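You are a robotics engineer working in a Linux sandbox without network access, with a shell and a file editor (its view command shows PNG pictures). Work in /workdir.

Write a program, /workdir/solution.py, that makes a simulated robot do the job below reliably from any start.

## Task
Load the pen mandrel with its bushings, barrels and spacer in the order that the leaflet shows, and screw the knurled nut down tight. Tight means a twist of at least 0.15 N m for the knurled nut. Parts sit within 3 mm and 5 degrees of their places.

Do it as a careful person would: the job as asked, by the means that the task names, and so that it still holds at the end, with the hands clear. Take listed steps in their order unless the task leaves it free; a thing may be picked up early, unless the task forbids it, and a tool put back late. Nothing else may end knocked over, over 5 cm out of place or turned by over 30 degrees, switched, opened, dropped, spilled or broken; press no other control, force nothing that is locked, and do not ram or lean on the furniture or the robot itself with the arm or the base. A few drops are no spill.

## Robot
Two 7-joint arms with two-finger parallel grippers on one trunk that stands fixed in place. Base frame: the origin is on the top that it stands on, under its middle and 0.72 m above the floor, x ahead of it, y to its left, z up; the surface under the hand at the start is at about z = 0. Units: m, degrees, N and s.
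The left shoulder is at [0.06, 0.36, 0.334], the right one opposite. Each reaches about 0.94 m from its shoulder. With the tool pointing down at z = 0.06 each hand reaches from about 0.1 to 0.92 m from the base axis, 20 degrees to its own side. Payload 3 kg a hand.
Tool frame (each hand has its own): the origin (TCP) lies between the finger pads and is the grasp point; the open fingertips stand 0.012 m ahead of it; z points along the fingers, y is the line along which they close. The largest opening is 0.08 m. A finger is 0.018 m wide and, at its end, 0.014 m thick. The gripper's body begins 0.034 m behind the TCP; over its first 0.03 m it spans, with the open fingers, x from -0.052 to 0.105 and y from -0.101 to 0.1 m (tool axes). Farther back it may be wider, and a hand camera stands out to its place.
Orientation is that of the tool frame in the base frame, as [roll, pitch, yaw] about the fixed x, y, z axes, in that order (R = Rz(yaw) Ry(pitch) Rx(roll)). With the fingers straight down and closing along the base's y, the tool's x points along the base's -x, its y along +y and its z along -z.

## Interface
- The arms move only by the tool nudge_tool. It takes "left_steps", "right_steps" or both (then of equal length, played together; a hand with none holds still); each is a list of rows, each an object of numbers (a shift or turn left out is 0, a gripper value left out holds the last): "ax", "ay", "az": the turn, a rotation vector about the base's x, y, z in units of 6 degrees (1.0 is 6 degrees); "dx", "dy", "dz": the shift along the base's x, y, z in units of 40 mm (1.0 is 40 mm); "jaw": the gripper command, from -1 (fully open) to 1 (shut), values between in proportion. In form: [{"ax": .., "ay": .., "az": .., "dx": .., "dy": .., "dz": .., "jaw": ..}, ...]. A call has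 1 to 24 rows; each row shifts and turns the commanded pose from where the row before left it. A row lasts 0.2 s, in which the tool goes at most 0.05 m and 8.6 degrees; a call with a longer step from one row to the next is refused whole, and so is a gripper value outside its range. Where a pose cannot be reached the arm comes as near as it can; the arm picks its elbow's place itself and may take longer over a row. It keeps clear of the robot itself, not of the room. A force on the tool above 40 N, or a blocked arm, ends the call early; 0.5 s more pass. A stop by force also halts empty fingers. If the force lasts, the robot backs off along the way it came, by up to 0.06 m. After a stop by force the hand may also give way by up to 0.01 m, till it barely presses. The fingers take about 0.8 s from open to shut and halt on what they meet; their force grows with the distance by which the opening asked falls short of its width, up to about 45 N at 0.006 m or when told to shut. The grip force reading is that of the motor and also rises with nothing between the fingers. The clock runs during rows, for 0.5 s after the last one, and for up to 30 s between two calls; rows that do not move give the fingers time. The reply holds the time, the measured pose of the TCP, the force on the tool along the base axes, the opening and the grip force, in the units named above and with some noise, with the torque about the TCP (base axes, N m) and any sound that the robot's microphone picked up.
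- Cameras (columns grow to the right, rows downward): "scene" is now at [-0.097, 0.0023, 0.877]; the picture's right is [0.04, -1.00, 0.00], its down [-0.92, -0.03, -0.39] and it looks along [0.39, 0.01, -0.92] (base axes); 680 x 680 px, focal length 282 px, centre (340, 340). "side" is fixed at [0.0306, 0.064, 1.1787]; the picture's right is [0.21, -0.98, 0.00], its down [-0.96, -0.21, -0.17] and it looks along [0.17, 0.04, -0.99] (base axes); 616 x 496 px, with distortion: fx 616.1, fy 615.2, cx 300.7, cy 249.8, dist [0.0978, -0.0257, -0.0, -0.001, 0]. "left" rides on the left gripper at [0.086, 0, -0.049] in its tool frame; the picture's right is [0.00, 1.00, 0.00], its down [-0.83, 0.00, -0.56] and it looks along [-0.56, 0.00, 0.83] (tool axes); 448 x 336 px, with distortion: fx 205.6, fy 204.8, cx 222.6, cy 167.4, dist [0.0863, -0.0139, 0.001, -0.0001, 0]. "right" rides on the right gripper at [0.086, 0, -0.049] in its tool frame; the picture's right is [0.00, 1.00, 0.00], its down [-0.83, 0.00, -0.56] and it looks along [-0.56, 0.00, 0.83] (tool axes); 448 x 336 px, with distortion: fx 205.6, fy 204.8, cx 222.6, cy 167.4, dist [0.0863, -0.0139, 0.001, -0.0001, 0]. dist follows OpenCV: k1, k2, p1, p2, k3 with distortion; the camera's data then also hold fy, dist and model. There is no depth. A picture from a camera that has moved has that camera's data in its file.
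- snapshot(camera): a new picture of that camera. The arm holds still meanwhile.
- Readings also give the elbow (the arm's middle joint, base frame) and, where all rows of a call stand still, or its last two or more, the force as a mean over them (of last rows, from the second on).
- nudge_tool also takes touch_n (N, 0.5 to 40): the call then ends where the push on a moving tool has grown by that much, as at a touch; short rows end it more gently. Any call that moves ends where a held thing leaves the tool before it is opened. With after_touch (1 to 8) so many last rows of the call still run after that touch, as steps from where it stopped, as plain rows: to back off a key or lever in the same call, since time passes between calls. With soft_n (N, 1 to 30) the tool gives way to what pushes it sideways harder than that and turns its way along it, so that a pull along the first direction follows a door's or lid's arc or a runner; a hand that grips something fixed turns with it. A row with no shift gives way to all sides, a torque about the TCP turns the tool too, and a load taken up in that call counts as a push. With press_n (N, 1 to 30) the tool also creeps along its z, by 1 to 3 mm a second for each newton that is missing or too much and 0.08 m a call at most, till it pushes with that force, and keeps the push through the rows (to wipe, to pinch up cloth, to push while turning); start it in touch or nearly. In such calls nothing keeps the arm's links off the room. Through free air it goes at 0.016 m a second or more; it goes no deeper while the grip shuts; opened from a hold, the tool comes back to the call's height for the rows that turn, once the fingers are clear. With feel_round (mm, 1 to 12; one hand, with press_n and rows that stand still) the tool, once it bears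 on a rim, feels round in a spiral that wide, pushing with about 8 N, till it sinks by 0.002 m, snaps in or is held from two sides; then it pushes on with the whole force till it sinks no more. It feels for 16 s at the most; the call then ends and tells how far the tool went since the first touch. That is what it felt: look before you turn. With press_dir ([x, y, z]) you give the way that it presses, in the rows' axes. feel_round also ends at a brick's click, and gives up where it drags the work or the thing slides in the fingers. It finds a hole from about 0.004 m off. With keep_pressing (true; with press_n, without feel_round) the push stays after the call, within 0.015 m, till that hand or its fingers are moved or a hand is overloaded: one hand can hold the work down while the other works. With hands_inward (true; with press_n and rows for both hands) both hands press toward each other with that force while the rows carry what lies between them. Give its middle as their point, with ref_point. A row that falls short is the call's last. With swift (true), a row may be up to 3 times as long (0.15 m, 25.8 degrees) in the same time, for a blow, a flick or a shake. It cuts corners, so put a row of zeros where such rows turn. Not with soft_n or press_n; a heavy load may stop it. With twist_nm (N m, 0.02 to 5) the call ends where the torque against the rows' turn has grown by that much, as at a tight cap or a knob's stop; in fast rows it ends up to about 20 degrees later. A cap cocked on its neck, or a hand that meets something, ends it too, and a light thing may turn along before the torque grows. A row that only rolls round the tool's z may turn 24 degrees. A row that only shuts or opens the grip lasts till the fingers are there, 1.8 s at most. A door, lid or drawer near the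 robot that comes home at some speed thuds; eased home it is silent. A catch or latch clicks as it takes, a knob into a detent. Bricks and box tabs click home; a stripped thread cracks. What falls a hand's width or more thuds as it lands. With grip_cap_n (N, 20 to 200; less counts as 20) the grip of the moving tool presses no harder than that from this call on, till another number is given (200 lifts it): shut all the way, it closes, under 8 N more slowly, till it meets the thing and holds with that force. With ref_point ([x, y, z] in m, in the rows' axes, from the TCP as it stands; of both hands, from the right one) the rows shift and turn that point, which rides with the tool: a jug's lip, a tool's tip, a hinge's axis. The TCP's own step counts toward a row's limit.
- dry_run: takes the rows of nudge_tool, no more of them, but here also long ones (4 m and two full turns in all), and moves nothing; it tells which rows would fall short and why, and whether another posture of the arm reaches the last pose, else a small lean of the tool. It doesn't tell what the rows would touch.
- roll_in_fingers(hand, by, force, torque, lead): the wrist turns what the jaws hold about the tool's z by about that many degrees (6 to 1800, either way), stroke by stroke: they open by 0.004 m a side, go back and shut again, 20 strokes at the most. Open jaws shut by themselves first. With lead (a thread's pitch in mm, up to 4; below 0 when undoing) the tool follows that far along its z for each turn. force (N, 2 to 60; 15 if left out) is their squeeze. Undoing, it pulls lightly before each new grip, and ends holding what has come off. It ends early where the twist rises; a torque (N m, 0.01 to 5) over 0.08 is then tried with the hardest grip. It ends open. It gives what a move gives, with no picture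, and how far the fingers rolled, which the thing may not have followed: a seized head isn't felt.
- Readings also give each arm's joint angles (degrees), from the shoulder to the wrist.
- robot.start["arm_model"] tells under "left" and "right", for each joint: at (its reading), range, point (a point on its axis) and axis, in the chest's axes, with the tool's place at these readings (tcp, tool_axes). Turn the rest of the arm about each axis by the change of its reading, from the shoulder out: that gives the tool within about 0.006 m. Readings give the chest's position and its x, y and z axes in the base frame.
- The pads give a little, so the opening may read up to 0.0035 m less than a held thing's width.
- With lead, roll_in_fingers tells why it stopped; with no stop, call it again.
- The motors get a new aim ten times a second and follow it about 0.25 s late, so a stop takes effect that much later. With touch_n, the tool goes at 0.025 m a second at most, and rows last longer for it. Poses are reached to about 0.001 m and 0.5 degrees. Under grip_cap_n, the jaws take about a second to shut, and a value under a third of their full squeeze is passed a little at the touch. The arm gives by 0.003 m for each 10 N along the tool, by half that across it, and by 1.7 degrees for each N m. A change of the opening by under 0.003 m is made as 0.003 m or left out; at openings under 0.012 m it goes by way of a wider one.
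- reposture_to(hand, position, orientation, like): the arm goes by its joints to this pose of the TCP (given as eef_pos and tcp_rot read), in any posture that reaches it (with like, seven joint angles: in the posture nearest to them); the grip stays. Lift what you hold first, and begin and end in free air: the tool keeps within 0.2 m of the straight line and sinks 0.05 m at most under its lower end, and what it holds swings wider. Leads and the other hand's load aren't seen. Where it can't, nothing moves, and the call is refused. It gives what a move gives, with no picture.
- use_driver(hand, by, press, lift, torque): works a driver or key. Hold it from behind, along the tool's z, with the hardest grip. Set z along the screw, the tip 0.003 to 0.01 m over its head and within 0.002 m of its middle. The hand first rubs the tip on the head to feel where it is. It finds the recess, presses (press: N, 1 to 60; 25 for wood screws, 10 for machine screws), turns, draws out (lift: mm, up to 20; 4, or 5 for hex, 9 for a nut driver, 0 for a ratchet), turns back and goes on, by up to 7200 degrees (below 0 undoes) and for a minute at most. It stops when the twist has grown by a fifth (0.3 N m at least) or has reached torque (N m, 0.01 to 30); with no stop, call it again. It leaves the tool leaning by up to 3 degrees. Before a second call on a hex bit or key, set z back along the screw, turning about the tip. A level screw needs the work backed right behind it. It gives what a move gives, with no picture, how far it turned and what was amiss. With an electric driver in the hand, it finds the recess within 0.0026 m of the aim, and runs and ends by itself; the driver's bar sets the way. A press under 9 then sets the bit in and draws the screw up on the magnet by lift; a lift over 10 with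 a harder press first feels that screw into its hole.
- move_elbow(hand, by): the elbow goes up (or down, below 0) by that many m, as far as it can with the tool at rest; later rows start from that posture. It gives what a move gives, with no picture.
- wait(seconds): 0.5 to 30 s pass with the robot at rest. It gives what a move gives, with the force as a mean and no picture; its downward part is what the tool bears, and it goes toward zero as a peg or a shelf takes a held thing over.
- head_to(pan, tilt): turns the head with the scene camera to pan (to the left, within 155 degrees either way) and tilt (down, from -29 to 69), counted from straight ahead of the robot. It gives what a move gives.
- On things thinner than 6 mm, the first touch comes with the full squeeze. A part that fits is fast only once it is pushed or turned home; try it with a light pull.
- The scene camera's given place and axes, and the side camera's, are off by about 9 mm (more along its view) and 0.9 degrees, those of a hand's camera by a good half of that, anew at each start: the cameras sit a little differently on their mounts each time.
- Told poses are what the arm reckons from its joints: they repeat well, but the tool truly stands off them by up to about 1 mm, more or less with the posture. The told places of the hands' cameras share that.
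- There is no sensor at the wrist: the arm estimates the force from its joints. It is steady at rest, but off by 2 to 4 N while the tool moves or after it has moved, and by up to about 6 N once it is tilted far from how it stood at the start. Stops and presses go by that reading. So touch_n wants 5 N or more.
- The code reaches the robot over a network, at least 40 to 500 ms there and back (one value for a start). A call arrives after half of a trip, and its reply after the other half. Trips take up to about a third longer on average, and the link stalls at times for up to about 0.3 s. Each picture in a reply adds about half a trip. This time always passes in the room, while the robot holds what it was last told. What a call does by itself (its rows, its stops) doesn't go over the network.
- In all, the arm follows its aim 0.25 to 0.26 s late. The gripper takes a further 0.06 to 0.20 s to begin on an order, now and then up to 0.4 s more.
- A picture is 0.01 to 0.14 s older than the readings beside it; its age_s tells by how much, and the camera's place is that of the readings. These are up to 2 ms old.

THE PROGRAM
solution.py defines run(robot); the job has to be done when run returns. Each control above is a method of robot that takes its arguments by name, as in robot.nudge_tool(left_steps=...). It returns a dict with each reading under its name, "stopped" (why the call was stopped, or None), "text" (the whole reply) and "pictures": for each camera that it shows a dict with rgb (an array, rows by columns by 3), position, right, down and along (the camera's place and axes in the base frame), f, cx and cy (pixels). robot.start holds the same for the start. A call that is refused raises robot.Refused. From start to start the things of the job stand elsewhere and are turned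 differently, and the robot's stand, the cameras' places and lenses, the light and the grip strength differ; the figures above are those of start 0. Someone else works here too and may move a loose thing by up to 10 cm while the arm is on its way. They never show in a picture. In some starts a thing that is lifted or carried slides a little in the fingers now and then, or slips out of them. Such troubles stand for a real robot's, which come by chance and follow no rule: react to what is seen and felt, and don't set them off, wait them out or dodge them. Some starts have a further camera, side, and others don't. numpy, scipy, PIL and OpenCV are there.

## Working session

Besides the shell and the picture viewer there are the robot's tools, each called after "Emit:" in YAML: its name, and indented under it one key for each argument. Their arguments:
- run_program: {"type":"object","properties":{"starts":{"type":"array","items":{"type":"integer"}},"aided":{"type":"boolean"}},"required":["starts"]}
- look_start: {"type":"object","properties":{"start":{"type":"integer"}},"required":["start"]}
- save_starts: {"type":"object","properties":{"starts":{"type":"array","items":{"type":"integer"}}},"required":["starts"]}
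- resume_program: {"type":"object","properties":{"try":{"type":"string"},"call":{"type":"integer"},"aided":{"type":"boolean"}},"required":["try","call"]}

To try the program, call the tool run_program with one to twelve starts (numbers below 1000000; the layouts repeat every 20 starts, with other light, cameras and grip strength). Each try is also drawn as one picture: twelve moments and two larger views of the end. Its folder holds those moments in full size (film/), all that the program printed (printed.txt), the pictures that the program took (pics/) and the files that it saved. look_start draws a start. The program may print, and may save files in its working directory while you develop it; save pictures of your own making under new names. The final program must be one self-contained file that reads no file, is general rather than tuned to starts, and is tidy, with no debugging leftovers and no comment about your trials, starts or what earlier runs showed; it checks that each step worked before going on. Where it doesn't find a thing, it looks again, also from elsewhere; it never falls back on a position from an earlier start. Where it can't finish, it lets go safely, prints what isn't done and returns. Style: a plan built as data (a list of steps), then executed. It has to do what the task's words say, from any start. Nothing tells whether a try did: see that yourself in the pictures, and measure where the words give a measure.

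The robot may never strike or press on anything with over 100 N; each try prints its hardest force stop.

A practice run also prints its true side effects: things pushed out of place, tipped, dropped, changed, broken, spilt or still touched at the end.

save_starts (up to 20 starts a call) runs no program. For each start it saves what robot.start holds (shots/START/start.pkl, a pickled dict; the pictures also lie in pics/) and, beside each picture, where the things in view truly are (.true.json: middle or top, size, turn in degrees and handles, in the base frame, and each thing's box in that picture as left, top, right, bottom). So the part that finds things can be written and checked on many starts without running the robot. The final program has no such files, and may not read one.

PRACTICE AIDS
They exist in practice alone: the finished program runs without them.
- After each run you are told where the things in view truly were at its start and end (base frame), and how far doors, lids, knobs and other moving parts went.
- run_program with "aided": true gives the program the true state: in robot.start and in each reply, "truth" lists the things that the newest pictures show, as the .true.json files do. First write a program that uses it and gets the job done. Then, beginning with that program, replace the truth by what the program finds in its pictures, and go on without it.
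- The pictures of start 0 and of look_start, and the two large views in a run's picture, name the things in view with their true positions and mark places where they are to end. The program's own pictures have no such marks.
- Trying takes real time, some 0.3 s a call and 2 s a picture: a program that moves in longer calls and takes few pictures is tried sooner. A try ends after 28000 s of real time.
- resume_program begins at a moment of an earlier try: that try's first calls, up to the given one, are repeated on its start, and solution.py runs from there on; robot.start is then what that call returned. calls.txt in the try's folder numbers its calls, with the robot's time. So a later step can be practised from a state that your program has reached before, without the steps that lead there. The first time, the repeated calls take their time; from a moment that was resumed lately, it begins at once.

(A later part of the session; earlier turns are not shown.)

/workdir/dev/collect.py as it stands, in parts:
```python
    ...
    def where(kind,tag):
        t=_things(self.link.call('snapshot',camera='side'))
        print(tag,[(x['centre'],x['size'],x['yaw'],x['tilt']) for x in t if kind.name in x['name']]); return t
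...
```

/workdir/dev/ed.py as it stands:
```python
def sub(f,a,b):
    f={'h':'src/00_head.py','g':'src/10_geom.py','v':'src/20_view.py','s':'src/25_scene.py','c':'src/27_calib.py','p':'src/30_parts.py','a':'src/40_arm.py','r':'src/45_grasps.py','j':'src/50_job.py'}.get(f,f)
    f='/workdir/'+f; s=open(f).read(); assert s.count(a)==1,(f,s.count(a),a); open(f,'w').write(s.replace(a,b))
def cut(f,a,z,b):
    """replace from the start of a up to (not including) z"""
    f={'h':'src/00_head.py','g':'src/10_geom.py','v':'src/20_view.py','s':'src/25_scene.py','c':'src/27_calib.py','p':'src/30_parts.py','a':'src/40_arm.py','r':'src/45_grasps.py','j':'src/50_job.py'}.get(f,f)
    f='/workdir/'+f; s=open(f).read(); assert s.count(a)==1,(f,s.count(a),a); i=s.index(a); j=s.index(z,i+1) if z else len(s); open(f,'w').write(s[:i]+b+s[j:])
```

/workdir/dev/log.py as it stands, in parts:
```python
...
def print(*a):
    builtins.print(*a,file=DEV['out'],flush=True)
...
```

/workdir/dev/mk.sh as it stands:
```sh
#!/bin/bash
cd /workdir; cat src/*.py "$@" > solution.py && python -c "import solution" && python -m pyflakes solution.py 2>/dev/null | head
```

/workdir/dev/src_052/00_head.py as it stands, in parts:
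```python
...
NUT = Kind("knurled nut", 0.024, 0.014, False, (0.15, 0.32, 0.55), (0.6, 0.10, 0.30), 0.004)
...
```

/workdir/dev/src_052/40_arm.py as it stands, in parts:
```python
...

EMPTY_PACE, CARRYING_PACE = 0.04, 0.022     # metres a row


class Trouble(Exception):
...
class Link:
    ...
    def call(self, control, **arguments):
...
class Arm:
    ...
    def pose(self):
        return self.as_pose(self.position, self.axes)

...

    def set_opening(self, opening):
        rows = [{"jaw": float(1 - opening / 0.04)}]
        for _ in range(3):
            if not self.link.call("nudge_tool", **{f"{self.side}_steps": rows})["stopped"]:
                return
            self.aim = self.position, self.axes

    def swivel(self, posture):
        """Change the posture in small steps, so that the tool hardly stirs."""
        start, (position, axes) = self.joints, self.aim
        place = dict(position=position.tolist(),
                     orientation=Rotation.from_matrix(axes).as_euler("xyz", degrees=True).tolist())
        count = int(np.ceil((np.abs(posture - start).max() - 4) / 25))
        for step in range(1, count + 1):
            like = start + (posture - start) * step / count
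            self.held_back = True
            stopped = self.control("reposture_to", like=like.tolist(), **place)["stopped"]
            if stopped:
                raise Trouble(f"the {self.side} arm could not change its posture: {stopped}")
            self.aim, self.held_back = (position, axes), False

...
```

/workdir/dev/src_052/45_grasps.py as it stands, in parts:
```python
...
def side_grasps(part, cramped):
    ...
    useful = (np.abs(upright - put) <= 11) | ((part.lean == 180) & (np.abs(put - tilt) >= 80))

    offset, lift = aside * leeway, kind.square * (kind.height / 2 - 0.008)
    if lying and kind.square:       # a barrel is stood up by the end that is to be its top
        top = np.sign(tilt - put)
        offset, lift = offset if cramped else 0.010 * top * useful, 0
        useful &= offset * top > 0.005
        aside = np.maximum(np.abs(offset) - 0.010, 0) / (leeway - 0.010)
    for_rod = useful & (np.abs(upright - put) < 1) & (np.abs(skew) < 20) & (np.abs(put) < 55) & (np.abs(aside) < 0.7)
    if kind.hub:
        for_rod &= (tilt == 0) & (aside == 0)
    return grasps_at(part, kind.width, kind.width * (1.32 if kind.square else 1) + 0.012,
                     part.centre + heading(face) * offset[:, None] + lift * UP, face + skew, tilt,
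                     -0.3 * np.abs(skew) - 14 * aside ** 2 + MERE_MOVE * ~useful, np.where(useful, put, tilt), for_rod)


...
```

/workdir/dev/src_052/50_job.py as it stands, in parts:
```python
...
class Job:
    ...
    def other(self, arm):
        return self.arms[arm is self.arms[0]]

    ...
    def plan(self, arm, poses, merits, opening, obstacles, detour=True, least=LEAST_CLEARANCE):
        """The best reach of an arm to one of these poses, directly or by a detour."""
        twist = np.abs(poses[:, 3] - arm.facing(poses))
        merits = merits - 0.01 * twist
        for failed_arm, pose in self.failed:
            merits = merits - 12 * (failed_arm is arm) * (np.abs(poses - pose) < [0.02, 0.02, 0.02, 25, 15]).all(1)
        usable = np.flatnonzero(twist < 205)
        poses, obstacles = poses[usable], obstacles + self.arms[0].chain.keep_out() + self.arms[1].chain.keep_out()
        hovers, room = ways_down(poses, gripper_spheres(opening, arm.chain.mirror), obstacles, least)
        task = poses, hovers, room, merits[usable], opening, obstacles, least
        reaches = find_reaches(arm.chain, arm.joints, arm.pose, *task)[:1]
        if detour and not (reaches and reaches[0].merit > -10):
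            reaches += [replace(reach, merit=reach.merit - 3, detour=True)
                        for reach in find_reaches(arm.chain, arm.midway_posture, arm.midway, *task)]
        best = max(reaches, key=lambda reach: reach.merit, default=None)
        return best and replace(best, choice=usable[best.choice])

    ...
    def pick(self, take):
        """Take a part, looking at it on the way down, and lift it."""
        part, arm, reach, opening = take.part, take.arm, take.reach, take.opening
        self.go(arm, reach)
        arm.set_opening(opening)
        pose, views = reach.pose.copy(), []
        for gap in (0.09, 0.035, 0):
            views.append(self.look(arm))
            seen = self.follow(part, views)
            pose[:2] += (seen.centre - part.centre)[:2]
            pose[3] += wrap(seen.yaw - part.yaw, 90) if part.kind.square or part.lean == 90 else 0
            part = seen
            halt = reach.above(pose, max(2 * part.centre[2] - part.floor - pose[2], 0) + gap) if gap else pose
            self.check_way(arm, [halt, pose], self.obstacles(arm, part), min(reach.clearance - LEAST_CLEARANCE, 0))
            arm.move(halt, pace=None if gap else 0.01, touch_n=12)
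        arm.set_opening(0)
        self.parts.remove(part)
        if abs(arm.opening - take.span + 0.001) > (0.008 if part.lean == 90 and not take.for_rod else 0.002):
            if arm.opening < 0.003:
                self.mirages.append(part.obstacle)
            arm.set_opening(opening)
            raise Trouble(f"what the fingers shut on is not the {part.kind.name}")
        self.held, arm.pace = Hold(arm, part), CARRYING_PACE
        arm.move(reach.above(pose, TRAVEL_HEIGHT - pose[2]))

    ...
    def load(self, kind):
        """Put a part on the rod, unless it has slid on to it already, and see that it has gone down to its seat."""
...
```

```bash
cd /workdir; sed -n 295,400p runs/053_start217/log.txt | cut -c1-330; sed -n 95,292p src/10_geom.py
```

```text
  266 nudg r let_go [249.8, 148.6, 182.3] [180.0, 0.1, -103.0] F [-0.3, 0.1, 1.9] Tz 0.19 w 0.0281 t 544.8 
  267 nudg r load [249.6, 148.4, 255.2] [180.0, 0.1, -103.0] F [-0.7, -0.9, -1.5] Tz 0.12 w 0.0281 t 546.2 
      plan right is_on_rod 27 ([0.222, 0.074, 0.224, 69.546, 0.0], 'gap 51 merit -0') 0.4s
  268 nudg r go [222.0, 74.1, 254.7] [-179.8, 0.0, -110.4] F [-1.6, -1.1, 0.0] Tz 0.08 w 0.0281 t 548.0 
  269 nudg r is_on_rod [222.0, 74.1, 254.6] [-179.8, 0.0, -110.4] F [-1.6, -1.1, 0.0] Tz 0.08 w 0.0794 t 549.1 
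  270 nudg r is_on_rod [221.9, 74.0, 224.1] [-179.8, 0.0, -110.4] F [-0.4, -0.6, 0.0] Tz 0.05 w 0.0794 t 550.1 
   outline 0.63
  272 nudg r is_on_rod [221.9, 73.3, 254.9] [-179.8, 0.0, -110.4] F [-1.0, -1.3, -0.2] Tz 0.17 w 0.0794 t 551.2 
STEP start the nut on the thread
      plan right best_take 792 ([0.191, -0.098, 0.014, 90.0, 0.0], 'gap 36 merit -8') 1.6s
  273 nudg r go [190.5, -97.9, 254.4] [179.9, 0.0, -89.9] F [-0.5, -0.6, 0.1] Tz 0.05 w 0.0794 t 554.8 
  274 repo r go [191.2, -98.2, 255.6] [-180.0, 0.0, -89.9] F [-1.7, 0.5, 0.2] Tz -0.01 w 0.0794 t 556.3 
  275 repo r go [191.5, -98.0, 255.1] [-180.0, 0.0, -89.9] F [-0.6, -1.0, -0.2] Tz 0.32 w 0.0794 t 557.6 
  276 nudg r pick [191.5, -98.0, 255.1] [-180.0, 0.0, -89.9] F [-0.6, -1.0, -0.3] Tz 0.32 w 0.0357 t 558.8 
  278 nudg r pick touch_n=12 [191.6, -98.4, 104.0] [179.9, 0.0, -89.9] F [0.0, -0.2, 0.0] Tz 0.23 w 0.0357 t 566.2 
  280 nudg r pick touch_n=12 [191.5, -98.7, 71.0] [179.9, 0.0, -89.9] F [-0.5, -0.8, 1.2] Tz 0.13 w 0.0357 t 568.7 
Could not start the nut on the thread: the right hand did not get where it was sent: it fell short.
  281 wait r recover [191.5, -98.7, 71.0] [-180.0, 0.0, -89.9] F [-0.5, -0.8, 1.1] Tz 0.12 w 0.0357 t 571.3 
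  282 nudg r rise [219.9, -89.1, 255.6] [-179.8, 0.2, -90.0] F [-0.6, -1.6, -0.1] Tz 0.02 w 0.0357 t 573.7 
      plan right best_take 792 ([0.192, -0.099, 0.014, 40.0, 0.0], 'gap 36 merit -8') 1.7s
  284 nudg r go [191.2, -99.0, 254.7] [-179.9, 0.3, -140.1] F [-1.0, -0.6, 0.2] Tz 0.05 w 0.0357 t 578.0 
  285 repo r go [191.9, -98.9, 254.5] [179.9, 0.0, -139.9] F [-1.7, -1.1, -0.2] Tz 0.13 w 0.0357 t 579.3 
  286 nudg r pick [191.6, -99.0, 254.7] [179.9, 0.0, -139.9] F [-1.7, -1.1, -0.3] Tz 0.13 w 0.0357 t 580.1 
  288 nudg r pick touch_n=12 [191.6, -98.6, 103.9] [179.9, 0.0, -140.0] F [-1.4, -0.5, -0.6] Tz 0.15 w 0.0357 t 587.6 
  290 nudg r pick touch_n=12 [191.4, -98.7, 71.1] [179.8, 0.0, -140.0] F [-0.7, -0.9, 0.2] Tz 0.09 w 0.0357 t 590.1 
Could not start the nut on the thread: the right hand did not get where it was sent: it fell short.
  291 wait r recover [191.2, -98.7, 71.1] [179.9, 0.0, -140.0] F [-0.6, -0.9, 0.2] Tz 0.09 w 0.0357 t 592.7 
  292 nudg r rise [219.1, -89.5, 255.3] [-179.7, -0.1, -140.0] F [-1.3, -1.0, 0.1] Tz 0.02 w 0.0357 t 595.1 
      plan right best_take 792 ([0.191, -0.098, 0.014, 120.0, 0.0], 'gap 36 merit -8') 1.1s
  294 nudg r go [190.9, -98.6, 255.0] [-179.7, 0.1, -59.8] F [0.3, -0.3, 0.6] Tz 0.13 w 0.0357 t 599.6 
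  295 nudg r pick [190.9, -98.6, 255.0] [-179.7, 0.1, -59.9] F [0.3, -0.3, 0.5] Tz 0.13 w 0.0357 t 600.4 
  297 nudg r pick touch_n=12 [191.6, -98.5, 103.7] [-179.7, 0.1, -59.9] F [-0.8, 0.0, 1.1] Tz 0.25 w 0.0357 t 607.9 
  299 nudg r pick touch_n=12 [191.5, -99.3, 70.9] [-179.8, 0.1, -60.0] F [0.0, 0.5, 1.0] Tz 0.26 w 0.0357 t 610.4 
Could not start the nut on the thread: the right hand did not get where it was sent: it fell short.
  300 wait r recover [191.4, -99.2, 70.9] [-179.8, 0.1, -59.9] F [0.0, 0.5, 1.0] Tz 0.25 w 0.0357 t 613.0 
  301 nudg r rise [220.0, -89.4, 255.1] [180.0, 0.1, -59.8] F [-1.2, -1.6, -1.0] Tz -0.01 w 0.0357 t 615.4 
      plan right best_take 792 ([0.192, -0.099, 0.014, 150.0, 0.0], 'gap 35 merit -8') 1.2s
  303 nudg r go [192.0, -98.8, 254.7] [-179.9, 0.1, -29.9] F [0.1, -0.8, -0.1] Tz 0.02 w 0.0357 t 618.6 
  304 repo r go [192.0, -98.7, 254.8] [-179.8, 0.2, -30.0] F [-1.4, -1.0, -0.4] Tz 0.15 w 0.0357 t 619.5 
  305 nudg r pick [191.8, -99.0, 254.9] [-179.9, 0.1, -30.0] F [-1.3, -0.8, -0.4] Tz 0.15 w 0.0357 t 620.3 
  307 nudg r pick touch_n=12 [191.8, -98.5, 104.4] [180.0, 0.0, -30.0] F [1.0, -1.2, -0.5] Tz 0.11 w 0.0357 t 627.9 
  309 nudg r pick touch_n=12 [191.7, -98.5, 71.2] [180.0, 0.0, -30.0] F [-0.4, -1.5, -0.4] Tz 0.06 w 0.0357 t 630.3 
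Could not start the nut on the thread: the right hand did not get where it was sent: it fell short.
  310 wait r recover [191.7, -98.5, 71.2] [180.0, 0.0, -30.0] F [-0.3, -1.5, -0.5] Tz 0.06 w 0.0357 t 632.9 
  311 nudg r rise [220.1, -89.2, 255.2] [180.0, 0.0, -30.0] F [-0.1, 0.0, -0.8] Tz 0.08 w 0.0357 t 635.3 
      plan right best_take 792 ([0.191, -0.098, 0.014, 180.0, 0.0], 'gap 35 merit -9') 1.1s
  313 nudg r go [191.0, -98.6, 255.1] [-179.8, -0.1, 0.0] F [0.5, -0.5, -1.4] Tz 0.02 w 0.0357 t 638.5 
  314 repo r go [191.5, -98.7, 254.7] [-179.8, -0.1, 0.0] F [0.3, -0.5, 0.1] Tz 0.14 w 0.0357 t 639.5 
  315 nudg r pick [191.5, -98.7, 254.8] [-179.8, -0.1, 0.0] F [0.1, -0.4, 0.1] Tz 0.14 w 0.0357 t 640.3 
  317 nudg r pick touch_n=12 [191.5, -98.6, 103.5] [-179.8, 0.0, -0.1] F [-0.4, -0.3, -0.3] Tz 0.24 w 0.0357 t 647.8 
  319 nudg r pick touch_n=12 [191.6, -98.9, 71.2] [-179.8, 0.0, -0.1] F [-0.4, -0.8, 0.7] Tz 0.1 w 0.0357 t 650.2 
Could not start the nut on the thread: the right hand did not get where it was sent: it fell short.
  320 wait r recover [191.5, -99.0, 71.2] [-179.8, -0.1, -0.1] F [-0.4, -0.9, 0.7] Tz 0.1 w 0.0357 t 652.8 
  321 nudg r rise [220.1, -89.3, 254.5] [179.7, 0.1, 0.0] F [0.3, -0.9, -1.0] Tz 0.06 w 0.0357 t 655.2 
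      plan right best_take 792 ([0.191, -0.098, 0.014, 210.0, 0.0], 'gap 35 merit -9') 1.2s
  323 nudg r go [191.8, -98.3, 254.6] [180.0, -0.1, 30.4] F [-0.1, -1.8, 1.2] Tz 0.08 w 0.0357 t 658.4 
  324 repo r go [191.9, -98.6, 255.1] [180.0, -0.1, 30.3] F [-0.5, -1.3, 0.3] Tz 0.06 w 0.0357 t 659.5 
  325 nudg r pick [191.4, -98.7, 254.9] [-180.0, -0.1, 29.9] F [-0.2, -1.2, 0.3] Tz 0.03 w 0.0357 t 660.2 
  327 nudg r pick touch_n=12 [191.3, -98.2, 104.0] [-180.0, 0.0, 29.9] F [-1.3, -1.2, 0.1] Tz 0.34 w 0.0357 t 667.9 
  329 nudg r pick touch_n=12 [192.0, -98.8, 71.3] [-180.0, 0.0, 29.9] F [-1.5, 0.1, 0.5] Tz 0.18 w 0.0357 t 670.4 
Could not start the nut on the thread: the right hand did not get where it was sent: it fell short.
  330 wait r recover [191.9, -98.8, 71.3] [-180.0, 0.0, 29.9] F [-1.4, 0.2, 0.5] Tz 0.18 w 0.0357 t 673.0 
  331 nudg r rise [220.4, -89.2, 254.6] [-179.9, 0.0, 30.0] F [0.7, -0.8, 0.4] Tz 0.12 w 0.0357 t 675.4 
      plan right best_take 792 ([0.191, -0.099, 0.014, 250.0, 0.0], 'gap 33 merit -10') 1.2s
  333 nudg r go [191.1, -98.1, 254.6] [-180.0, -0.1, 70.0] F [-0.3, -0.9, 1.1] Tz 0.11 w 0.0357 t 678.8 
  334 repo r go [190.8, -99.1, 255.4] [179.9, 0.0, 69.9] F [0.0, -0.8, 0.9] Tz 0.12 w 0.0357 t 679.8 
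  335 nudg r pick [190.7, -99.2, 254.5] [179.9, -0.1, 69.9] F [-0.2, -0.8, 1.0] Tz 0.16 w 0.0357 t 680.6 
  337 nudg r pick touch_n=12 [191.6, -98.0, 103.9] [-180.0, 0.0, 69.9] F [-1.2, -0.7, 0.1] Tz 0.15 w 0.0357 t 688.1 
  339 nudg r pick touch_n=12 [191.9, -98.1, 71.0] [-180.0, 0.0, 69.8] F [-0.4, -1.1, 0.4] Tz 0.21 w 0.0357 t 690.7 
Could not start the nut on the thread: the right hand did not get where it was sent: it fell short.
  340 wait r recover [191.9, -98.2, 70.9] [-180.0, 0.0, 69.9] F [-0.4, -1.0, 0.4] Tz 0.21 w 0.0357 t 693.3 
  341 nudg r rise [219.8, -89.2, 255.5] [-179.9, -0.1, 70.0] F [-0.8, -0.6, -0.2] Tz 0.11 w 0.0357 t 695.8 
      plan right best_take 792 ([0.192, -0.098, 0.016, 60.0, 20.0], 'gap 37 merit -15') 2.4s
  343 nudg r go [214.7, -67.1, 255.1] [179.8, -15.6, -79.0] F [-0.3, -2.2, 0.0] Tz 0.06 w 0.0357 t 703.7 
  344 nudg r go [212.9, -61.6, 255.1] [179.8, -20.1, -120.0] F [0.0, -0.8, 0.8] Tz -0.08 w 0.0357 t 705.6 
  345 repo r go [212.8, -61.6, 255.1] [179.8, -20.1, -119.9] F [-0.4, 0.6, 1.0] Tz -0.07 w 0.0357 t 706.9 
  346 nudg r pick [212.8, -61.6, 255.2] [179.8, -20.0, -119.9] F [-0.4, 0.5, 1.0] Tz -0.06 w 0.0357 t 707.7 
  348 nudg r pick touch_n=12 [198.6, -85.8, 105.7] [179.8, -20.1, -119.9] F [-0.4, -0.2, 0.1] Tz -0.02 w 0.0357 t 714.8 
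  350 nudg r pick touch_n=12 [194.9, -93.3, 51.2] [179.8, -20.0, -119.9] F [-0.3, 0.7, 0.8] Tz 0.27 w 0.0357 t 718.2 
  352 nudg r pick touch_n=12 [191.0, -98.6, 15.8] [179.8, -20.0, -119.9] F [0.0, -0.3, 0.4] Tz 0.05 w 0.0357 t 720.9 
  353 nudg r pick [191.0, -98.6, 15.8] [179.8, -20.0, -119.9] F [-0.2, -0.4, 0.4] Tz 0.05 w 0.0232 t 721.9 
  354 nudg r pick [212.3, -62.8, 255.1] [179.8, -20.1, -119.9] F [-0.6, -0.4, 0.1] Tz 0.1 w 0.0232 t 725.0 
      plan right free_spots 25 ([0.35, -0.025, 0.014, 60.0, 0.0], 'gap 46 merit -0') 0.4s
      plan right free_spots 25 ([0.29, -0.045, 0.014, 60.0, 0.0], 'gap 46 merit -0') 0.4s
      plan right free_spots 25 ([0.35, -0.085, 0.014, 40.0, 0.0], 'gap 46 merit -0') 0.4s
      plan right free_spots 25 ([0.39, 0.035, 0.014, 60.0, 0.0], 'gap 37 merit -0') 0.4s
      plan right choose_spot 180 ([0.35, -0.026, 0.016, 45.0, 20.0], 'gap 41 merit -0') 0.7s
  355 nudg r go [379.5, 4.3, 254.5] [180.0, -20.1, -134.9] F [-1.5, -1.4, 0.2] Tz 0.15 w 0.0232 t 730.2 
  356 nudg r put_down [359.6, -15.2, 95.7] [180.0, -20.1, -134.9] F [-0.9, -1.1, -0.6] Tz 0.01 w 0.0232 t 732.5 
  357 nudg r put_down touch_n=12 [354.1, -20.9, 50.6] [180.0, -20.1, -134.9] F [-0.6, -0.4, 1.1] Tz 0.13 w 0.0232 t 735.2 
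      HELD [0.355, -0.02, 0.042] 75.0 0 off model mm [-1.  -0.  -0.6]
  359 nudg r put_down touch_n=8 [349.9, -25.7, 16.1] [180.0, -20.1, -134.9] F [-1.1, -0.2, -0.4] Tz 0.04 w 0.0232 t 737.7 
  360 nudg r let_go [349.9, -25.7, 16.1] [180.0, -20.1, -134.9] F [-1.1, -0.3, 0.1] Tz 0.04 w 0.0361 t 738.6 
  361 nudg r put_down [357.4, -18.2, 75.6] [180.0, -20.1, -134.9] F [-1.1, 0.1, 0.6] Tz -0.04 w 0.0361 t 740.2 
  363 nudg r put_down [379.8, 3.9, 254.8] [180.0, -20.1, -134.9] F [0.2, -1.2, 0.0] Tz -0.12 w 0.0361 t 742.1 
      plan right best_take 792 ([0.35, -0.026, 0.014, 50.0, 0.0], 'gap 46 merit -0') 1.2s
  365 nudg r go [349.8, -26.0, 255.2] [-179.7, -0.2, -129.9] F [0.2, -0.4, 0.1] Tz 0.01 w 0.0361 t 745.1 
  366 nudg r pick [349.8, -25.9, 255.0] [-179.9, 0.0, -130.0] F [-0.3, -1.0, 0.2] Tz 0.03 w 0.0361 t 745.9 
  368 nudg r pick touch_n=12 [349.6, -26.3, 103.9] [-179.9, 0.0, -130.0] F [-0.2, -1.1, 0.7] Tz 0.16 w 0.0361 t 753.0 
  370 nudg r pick touch_n=12 [349.5, -26.5, 49.3] [180.0, 0.0, -129.9] F [0.6, -0.6, 0.2] Tz 0.13 w 0.0361 t 756.4 
  372 nudg r pick touch_n=12 [350.2, -26.5, 13.1] [180.0, 0.0, -130.0] F [-1.5, -0.1, 0.3] Tz 0.18 w 0.0361 t 759.0 
  373 nudg r pick [350.2, -26.5, 13.0] [-179.9, 0.0, -130.0] F [-1.5, -0.1, 0.4] Tz 0.19 w 0.0232 t 760.0 
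  374 nudg r pick [349.5, -26.3, 255.7] [180.0, 0.0, -130.0] F [-0.9, -0.6, 0.3] Tz -0.06 w 0.0232 t 762.9 
      HELD [0.35, -0.025, 0.25] 75.0 0 off model mm [-1.4  0.4 -0.3]
      plan right reach_for_rod 49 ([0.25, 0.149, 0.16, 76.778, 0.0], 'gap 45 merit -0') 0.5s
  376 nudg r go [249.7, 149.3, 255.2] [-179.9, 0.0, -103.4] F [-0.3, 0.2, -0.7] Tz 0.14 w 0.0232 t 766.5 
def clearance(centres, radii, obstacles):
    """The least gap between an arm's spheres and the obstacles or, fingers aside, the bench."""
    return np.minimum((distance(centres, obstacles) - radii).min(-1), (centres[..., 2] - radii)[..., 6:].min(-1))


class Chain:
    """One arm's kinematics, for many postures at once."""

    def __init__(self, model, chest):
        self.at, self.limits = np.array(model["at"]), np.array(model["range"], float)
        self.limits[3, 1] += 0.75 * JOINT_MARGIN    # the elbow needs less of a margin when it is folded
        self.points = np.array(model["point"]) + chest
        self.axes = np.array(model["axis"]) / np.linalg.norm(model["axis"], axis=1)[:, None]
        self.tcp = np.array(model["tcp"]) + chest
        self.tool = Rotation.from_matrix(np.array(model["tool_axes"]).T).as_matrix()
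        self.shoulder = self.points[0]
        self.mirror = np.sign(self.shoulder[1])     # the arms are mirror images of each other

    def forward(self, joints):
        """The TCP, the tool's axes, and each joint's point and axis."""
        rotation = np.broadcast_to(np.eye(3), joints.shape[:-1] + (3, 3))
        shift, points, axes = np.zeros(3), [], []
        for i, (point, axis) in enumerate(zip(self.points, self.axes)):
            points.append(rotation @ point + shift)
            axes.append(rotation @ axis)
            rotation = rotation @ turn(axis, joints[..., i] - self.at[i])
            shift = points[-1] - rotation @ point
        return rotation @ self.tcp + shift, rotation @ self.tool, np.stack(points, -2), np.stack(axes, -2)

    def spare(self, joints, axes=None):
        """The degrees that a posture has to spare at the joints' ends and in the elbow's swing."""
        axes = self.forward(joints)[3] if axes is None else axes
        room = np.minimum(joints - self.limits[:, 0], self.limits[:, 1] - joints).min(-1)
        swing = np.degrees(np.arcsin(np.abs(axes[..., 3, 2])))
        return np.minimum(room, np.interp(joints[..., 3], ELBOW_BENDS, ELBOW_SWINGS) - swing)

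    def track(self, joints, poses, swivel=0.0):
        """The postures along paths of poses, with the least joint motion as the arm picks them, and the
        degrees that each has to spare. A swivel, in degrees of joint motion for each pose, takes the elbow
        round the line from shoulder to wrist meanwhile."""
        joints = np.broadcast_to(joints, poses.shape[1:-1] + (7,))
        drift = np.zeros(joints.shape) + [-1, 0, 1, 0, 0, 0, 0]
        postures, spare = [], []
        for pose, wanted in zip(poses, tool_axes(poses)):
            for correction in range(3):
                tcp, tool, points, axes = self.forward(joints)
                error = np.concatenate([pose[..., :3] - tcp, np.cross(tool, wanted, axis=-2).sum(-1) / 2], -1)
                rates = np.concatenate([np.cross(axes, tcp[..., None, :] - points), axes], -1)
                gram = np.swapaxes(rates, -1, -2) @ rates + 1e-4 * np.eye(6)
                joints = joints + np.degrees(rates @ np.linalg.solve(gram, error[..., None]))[..., 0]
                if correction == 0 and np.any(swivel):
                    idle = np.linalg.svd(rates)[0][..., 6]
                    drift = idle * np.where(np.sum(idle * drift, -1) < 0, -1, 1)[..., None]
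                    joints = joints + drift * np.asarray(swivel)[..., None]
            spare.append(np.where(np.linalg.norm(error, axis=-1) < 0.003, self.spare(joints, axes), -90))
            postures.append(joints)
        return np.array(postures), np.array(spare)

    def spheres(self, joints, opening):
        """Centres and radii of spheres that cover the arm from the fingers up to the upper arm."""
        tcp, tool, points, axes = self.forward(joints)
        hand = gripper_spheres(opening, self.mirror)
        upper, elbow, wrist = points[..., 2, :], points[..., 3, :], points[..., 5, :]
        elbow_axis, wrist_axis, forearm = axes[..., 3, :], -self.mirror * axes[..., 5, :], axes[..., 4, :]
        forearm = forearm * np.sign(np.sum(forearm * (elbow - wrist), -1))[..., None]
        flange = tcp - 0.2 * tool[..., 2]
        links = [((wrist + flange) / 2, 0.054), (wrist, 0.055),
                 (wrist + 0.04 * wrist_axis, 0.055), (wrist + 0.08 * wrist_axis, 0.052),
                 (wrist + 0.08 * forearm + 0.08 * wrist_axis, 0.04),
                 (wrist + 0.15 * forearm + 0.06 * wrist_axis, 0.045),
                 (wrist + 0.23 * forearm, 0.06), (wrist + 0.31 * forearm, 0.06),
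                 (elbow + 0.05 * elbow_axis, 0.062), (elbow - 0.05 * elbow_axis, 0.062),
                 (0.25 * self.shoulder + 0.75 * upper, 0.062), (0.55 * self.shoulder + 0.45 * upper, 0.062)]
        centres = np.concatenate([tcp[..., None, :] + hand[:, :3] @ np.swapaxes(tool, -1, -2),
                                  np.stack([centre for centre, _ in links], -2)], -2)
        return centres, np.r_[hand[:, 3], [radius + 0.006 for _, radius in links]]

    def stand(self):
        """The arm's foot and column."""
        foot = self.shoulder * [1, 1, 0]
        return [capsule(foot - 0.05 * UP, foot + 0.01 * UP, 0.073), capsule(foot, foot + 0.24 * UP, 0.060),
                box(foot + [-0.058, 0, 0.009], [0.186, 0.175, 0.018]),
                capsule(foot + [-0.06, 0, 0.05], foot + [0, 0, 0.07], 0.07)]

    def keep_out(self):
        """The zone round the foot and the column that the robot keeps its hands out of."""
        foot = self.shoulder * [1, 1, 0]
        return [capsule(foot + 0.03 * UP, foot + 0.167 * UP, 0.101),
                capsule(foot + [-0.07, 0, 0.04], foot + 0.07 * UP, 0.106),
                capsule(foot + [-0.02, -0.04, 0], foot + [-0.02, 0.04, 0], 0.085)]

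    def body(self, joints):
        """The arm above its column as obstacles, with the berth that the robot gives its moving links."""
        across = self.forward(joints)[3][1]
        centres, radii = self.spheres(joints, 0.08)
        return ([capsule(self.shoulder - 0.086 * across, self.shoulder + 0.086 * across, 0.066)]
                + [capsule(self.shoulder + side * across, self.shoulder - 0.15 * UP, 0.070) for side in (0.035, -0.035)]
                + [ball(centre, radius + 0.06) for centre, radius in zip(centres[:-1], radii) if radius > 0.039]
                + [ball(centres[-1], radii[-1] + 0.01), ball(centres[:6].mean(0) + 0.06 * UP, 0.16)])


LEAST_CLEARANCE, JOINT_MARGIN = 0.003, 2.0
ELBOW_BENDS = (150, 162)    # an elbow that is bent so far ...
ELBOW_SWINGS = (32, 70)     # ... may swing out so far, and the arm still keeps to the planned posture
UPRIGHT_ARM = 6             # with its upper arm this near the upright, an arm can't be told how to swivel
CAMERA_POST = [capsule([0, 0, -0.05], [0, 0, 0.05], 0.059), box([-0.028, 0, 0.108], [0.20, 0.066, 0.036]),
               capsule([0.015, 0, 0.11], [-0.16, 0, 0.85], 0.025), capsule([-0.02, 0, 0.25], [-0.16, 0, 0.85], 0.045)]
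BENCH = box([0.27, 0, 0], [0.76, 0.84, 0])
WALL_AND_SHELF = [box([0.87, 0, 0.5], [0.4, 3, 2]), box([0.70, 0, 0.615], [0.38, 3, 0.09]),
                  box([0.70, 0, 0.52], [0.24, 3, 0.12])]
BENCH_WIDTH = 1.21


def beside_bench(middle):
    """The railing to the left of a bench whose middle is at this y, and what lies on the next bench to its right."""
    return [box([0.2, middle + BENCH_WIDTH / 2 + 0.06, 0], [3, 0.11, 0.43]),
            box([0.2, middle - BENCH_WIDTH / 2 - 0.5, 0], [3, 1.0, 0.08])]


@dataclass
class Reach:
    """A way to bring a hand to a pose: across to the hover pose, into a posture, then down."""
    choice: int
    pose: np.ndarray
    hover: np.ndarray
    posture: np.ndarray
    clearance: float
    merit: float
    detour: bool = False

    def above(self, pose, rise):
        """A pose drawn back, parallel to this reach's way down, till it has risen by so much."""
        return pose + (self.hover - self.pose) * rise / (self.hover[2] - self.pose[2])


def ways_down(poses, hand, obstacles, least):
    """For each pose, the hover pose from which a hand comes down to it most freely, and its clearance on that way."""
    spread = hand[:, :3] @ np.swapaxes(tool_axes(poses), -1, -2)
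    at_end = clearance(poses[:, None, :3] + spread, hand[:, 3], obstacles)
    hovers, room = poses.copy(), np.full(len(poses), least - 0.001)
    for options in hovers_over(poses):
        gap = np.where(room < 0.015, at_end, 0)
        for level in between(options, poses, np.linspace(0, 1, 13)[:-1]):
            better = gap > room + 0.001
            centres = level[better, None, :3] + spread[better]
            gap[better] = np.minimum(gap[better], clearance(centres, hand[:, 3], obstacles))
        better = gap > room + 0.001
        hovers[better], room[better] = options[better], gap[better]
    return hovers, room


def find_reaches(chain, joints, start, poses, hovers, room, merits, opening, obstacles, least):
    """The ways in which an arm can get to one of these poses with at least this clearance, best first."""
    way_down, room = between(hovers, poses, np.linspace(0, 1, 13)), room.copy()
    order = np.argsort(-(merits + worth(room)))
    order = order[room[order] > least]
    reaches, fractions = [], np.linspace(0, 1, 19)[1:]
    fading = np.clip(1.5 - 3 * fractions, 0, 1)     # what is lacking at the start is excused for a while
    spare_lacking = max(JOINT_MARGIN + 2 - chain.spare(joints), 0)
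    gap_lacking = max(0.01 - clearance(*chain.spheres(joints, opening), obstacles), 0)
    for batch in np.array_split(order, 1 + len(order) // 32):
        if len(batch) == 0 or (reaches and reaches[0].merit > merits[batch[0]] + worth(room[batch[0]])):
            break
        across, spare = chain.track(joints, between(start, hovers[batch], fractions, chain.shoulder))
        spare = spare + np.outer(fading, spare_lacking)
        gap = clearance(*chain.spheres(across[1::2], opening), obstacles)
        gap = (gap + np.outer(fading[1::2], gap_lacking)).min(0)
        usable = (spare.min(0) > JOINT_MARGIN) & (gap > LEAST_CLEARANCE)
        room[batch] = np.minimum(room[batch], gap)
        if not usable.any():
            continue

        # Each arrival is tried as it is and with the elbow swivelled by four amounts either way.
        batch, arrival = batch[usable], across[-1][usable]
        swivelled, spare = chain.track(arrival, np.tile(hovers[batch], (8, 2, 1, 1)), np.array([[-12.0], [12.0]]))
        swivelled, spare = swivelled[1::2], np.minimum.accumulate(spare)[1::2]
        postures = np.concatenate([arrival[None], swivelled.reshape(8, -1, 7)])
        spare[np.abs(swivelled[..., 1]) < UPRIGHT_ARM] = 0
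        spare = np.concatenate([np.full((1, len(batch)), 90), spare.reshape(8, -1)])
        down, spare_down = chain.track(postures, np.repeat(way_down[:, None, batch], 9, 1))
        spare = np.minimum(spare, spare_down.min(0))
        gap = clearance(*chain.spheres(down[[0, 3, 6, 8, 10, 11, 12]], opening), obstacles).min(0)
        gap = np.minimum(gap, room[batch])
        merit = (merits[batch] + worth(gap) + 0.3 * np.minimum(spare, 10) - 3
                 - 0.01 * np.abs(postures - arrival).max(-1) - (postures[..., 2] / 35) ** 2
                 - (np.ptp(down[..., 4], axis=0) / 25) ** 2)
        merit[(spare < JOINT_MARGIN) | (gap < least)] = -np.inf
        for column, (row, index) in enumerate(zip(merit.argmax(0), batch)):
            if np.isfinite(merit[row, column]):
                reaches.append(Reach(index, poses[index], hovers[index], postures[row, column],
                                     gap[row, column], merit[row, column]))
        reaches.sort(key=lambda reach: -reach.merit)
    return reaches


def worth(gap):
    """What a clearance counts for in a reach's merit: much while it is small, nothing more once ample."""
    return np.interp(gap, [-0.001, 0.002, 0.010, 0.020, 0.035], [-70, -34, -10, -3, 0])
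```

```bash
cd /workdir; python - <<'E'
import pickle,numpy as np
d=pickle.load(open('runs/053_start217/views.pkl','rb'))
print(d['start']['chest position'], d['start']['arm_model']['right']['point'][0], d['start']['arm_model']['right']['range'])
for v in d['views']:
    if 277<=v['n']<=352 and v['who']=='look': print(v['n'],v['tcp'].round(3),v['joints']['right'].round(0))
E
sed -n 281,283p runs/053_start217/calls.txt | cut -c1-400
```

```text
[0.0001, -0.0, 0.334] [0.06, -0.36, 0.0] [[-164.0, 164.0], [-99.0, 99.0], [-164.0, 164.0], [6.0, 174.0], [-164.0, 164.0], [-33.0, 179.0], [-209.0, 119.0]]
277 [ 0.192 -0.098  0.255] [111. -61. -50. 165. -45.  71.   9.]
279 [ 0.192 -0.098  0.104] [118. -20. -71. 171. -53.  25.   8.]
283 [ 0.22  -0.089  0.256] [102. -49. -45. 163. -37.  62.  -2.]
287 [ 0.192 -0.099  0.255] [111. -62. -50. 166. -46.  71.  59.]
289 [ 0.192 -0.099  0.104] [116. -19. -68. 172. -49.  23.  56.]
293 [ 0.219 -0.09   0.255] [102. -49. -45. 163. -37.  62.  49.]
296 [ 0.191 -0.099  0.255] [114. -64. -53. 165. -48.  74. -18.]
298 [ 0.192 -0.098  0.104] [118. -20. -71. 172. -53.  24. -22.]
302 [ 0.22  -0.089  0.255] [102. -50. -45. 163. -38.  62. -32.]
306 [ 0.192 -0.099  0.255] [114. -64. -53. 165. -48.  74. -48.]
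308 [ 0.192 -0.098  0.104] [118. -20. -71. 171. -52.  24. -52.]
312 [ 0.22  -0.089  0.255] [102. -49. -45. 163. -37.  62. -62.]
316 [ 0.192 -0.099  0.255] [114. -64. -53. 165. -48.  74. -78.]
318 [ 0.192 -0.099  0.104] [118. -20. -71. 171. -53.  24. -81.]
322 [ 0.22  -0.089  0.254] [102. -49. -45. 163. -37.  62. -92.]
326 [ 0.191 -0.099  0.255] [ 116.  -67.  -54.  165.  -50.   76. -106.]
328 [ 0.191 -0.098  0.104] [ 116.  -19.  -68.  172.  -50.   23. -113.]
332 [ 0.22  -0.089  0.255] [ 102.  -49.  -45.  163.  -37.   62. -122.]
336 [ 0.191 -0.099  0.254] [ 116.  -66.  -54.  165.  -50.   76. -147.]
338 [ 0.192 -0.098  0.104] [ 118.  -20.  -71.  171.  -52.   24. -152.]
342 [ 0.22  -0.089  0.256] [ 102.  -49.  -45.  163.  -37.   62. -162.]
347 [ 0.213 -0.062  0.255] [ 57. -19.   5. 148.   3.  71.   0.]
349 [ 0.199 -0.086  0.106] [ 56.  -2.   7. 159.   2.  43.   1.]
351 [ 0.195 -0.093  0.051] [ 55.   8.   7. 160.  -0.  32.   2.]
281 571.3 s wait
282 573.7 s nudge_tool
283 573.8 s snapshot
```

```bash
cd /workdir/dev; python - <<'E'
from ed import *
cut('a','    def set_opening(self, opening):','    def swivel','''    def set_opening(self, *openings):
        """Drive the jaws to these openings, one after the other."""
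        rows = [{"jaw": float(1 - opening / 0.04)} for opening in openings]
        for attempt in (rows, rows[-1:], rows[-1:]):
            if not self.link.call("nudge_tool", **{f"{self.side}_steps": attempt})["stopped"]:
                return
            self.aim = self.position, self.axes

    def shut_on(self, width):
        """Shut the jaws on a thing of this width in short steps, so that they meet it gently."""
        self.set_opening(*(width + JAW_STEPS), 0)

''')
sub('a','''EMPTY_PACE, CARRYING_PACE = 0.04, 0.022     # metres a row
''','''EMPTY_PACE, CARRYING_PACE = 0.04, 0.022                 # metres a row
JAW_STEPS = 0.0004 + 0.0032 * np.arange(3, -2, -1)      # the jaws make no step under 0.003 m
''')
sub('j','''        arm.set_opening(0)
        self.parts.remove(part)''','''        arm.shut_on(take.span)
        self.parts.remove(part)''')
sub('j','''        arm.set_opening(0)
        width = arm.opening''','''        arm.shut_on(kind.width)
        width = arm.opening''')
sub('j','''            arm.set_opening(0)
            if abs(arm.opening - NUT''','''            arm.shut_on(NUT.width)
            if abs(arm.opening - NUT''')
sub('j','''            merits = merits - 12 * (failed_arm is arm) * (np.abs(poses - pose) < [0.02, 0.02, 0.02, 25, 15]).all(1)
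''','''            alike = (failed_arm is arm) & (np.abs(poses - pose) < [0.02, 0.02, 0.02, np.inf, 15]).all(1)
            merits = merits - alike * np.where(np.abs(poses[:, 3] - pose[3]) < 25, 12, 3)
''')
E
grep -n "set_opening(0)" ../src/*.py; grep -n "def likeness" -A28 ../src/30_parts.py | head -50
```

```text
97:def likeness(kind, centres, axes, views, reach):
98-    """How well parts with these centres and axes fit the views, their edges to within the reach.
99-    A true part scores 1 or more."""
100-    pieces, skin = [(shape.reshape(-1, 3) @ np.swapaxes(axes, -1, -2)).reshape((-1,) + shape.shape)
101-                    for shape in shape_of(kind)]
102-    sums = 0
103-    for view in views:
104-        evidence = edge_evidence(view, centres, pieces, reach) + face_evidence(view, kind, centres, skin, axes[..., 2])
105-        sums = sums + np.array([[np.sum(values * weights, 1), weights.sum(1)] for values, weights in evidence])
106-    contrast, tint, miscolour, wrong_bore = sums[:, 0] / (sums[:, 1] + [[5], [1], [0.5], [0.5]])
107-    return contrast - tint - 0.3 * miscolour - 1.2 * wrong_bore - 0.2
108-
109-
110-def best_views(views, point, count=3):
111-    """The views that show a point from near and from above, the best first."""
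112-    ring = point + 0.009 * heading(np.arange(0, 360, 45))
113-    merits = []
114-    for view in views:
115-        if np.linalg.norm((view.place - point)[:2]) < min(0.3, 1.8 * view.place[2]):
116-            clear = sample(view.layers, view.project(ring))[:, 3].mean()
117-            merits += [(clear * view.place[2] / np.linalg.norm(view.place - point) ** 2, view)] if clear > 0.7 else []
118-    return [view for _, view in sorted(merits, key=lambda entry: -entry[0])][:count]
119-
120-
121-def fit_part(part, views, span, turns=False):
122-    """The part moved by up to the span, and if told so turned at will, to where it fits the views best."""
123-    def score(reach):
124-        return lambda places: likeness(part.kind, np.c_[places[:, :2], np.full(len(places), part.centre[2])],
125-                                       turn(UP, places[:, 2]) @ turn([0, 1, 0], part.lean), views, reach)
```

```bash
cd /workdir/dev; python - <<'E'
from ed import *
sub('r','''    for_rod = useful & (np.abs(upright - put) < 1) & (np.abs(skew) < 20) & (np.abs(put) < 55) & (np.abs(aside) < 0.7)
''','''    steady = np.abs(skew) < (20 if lying else 1)        # a standing barrel shifts as the pads turn it
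    for_rod = useful & steady & (np.abs(upright - put) < 1) & (np.abs(put) < 55) & (np.abs(aside) < 0.7)
''')
E
cd ..; dev/mk.sh dev/log.py; awk 'length>120' src/*.py
```

```text
(no output)
```

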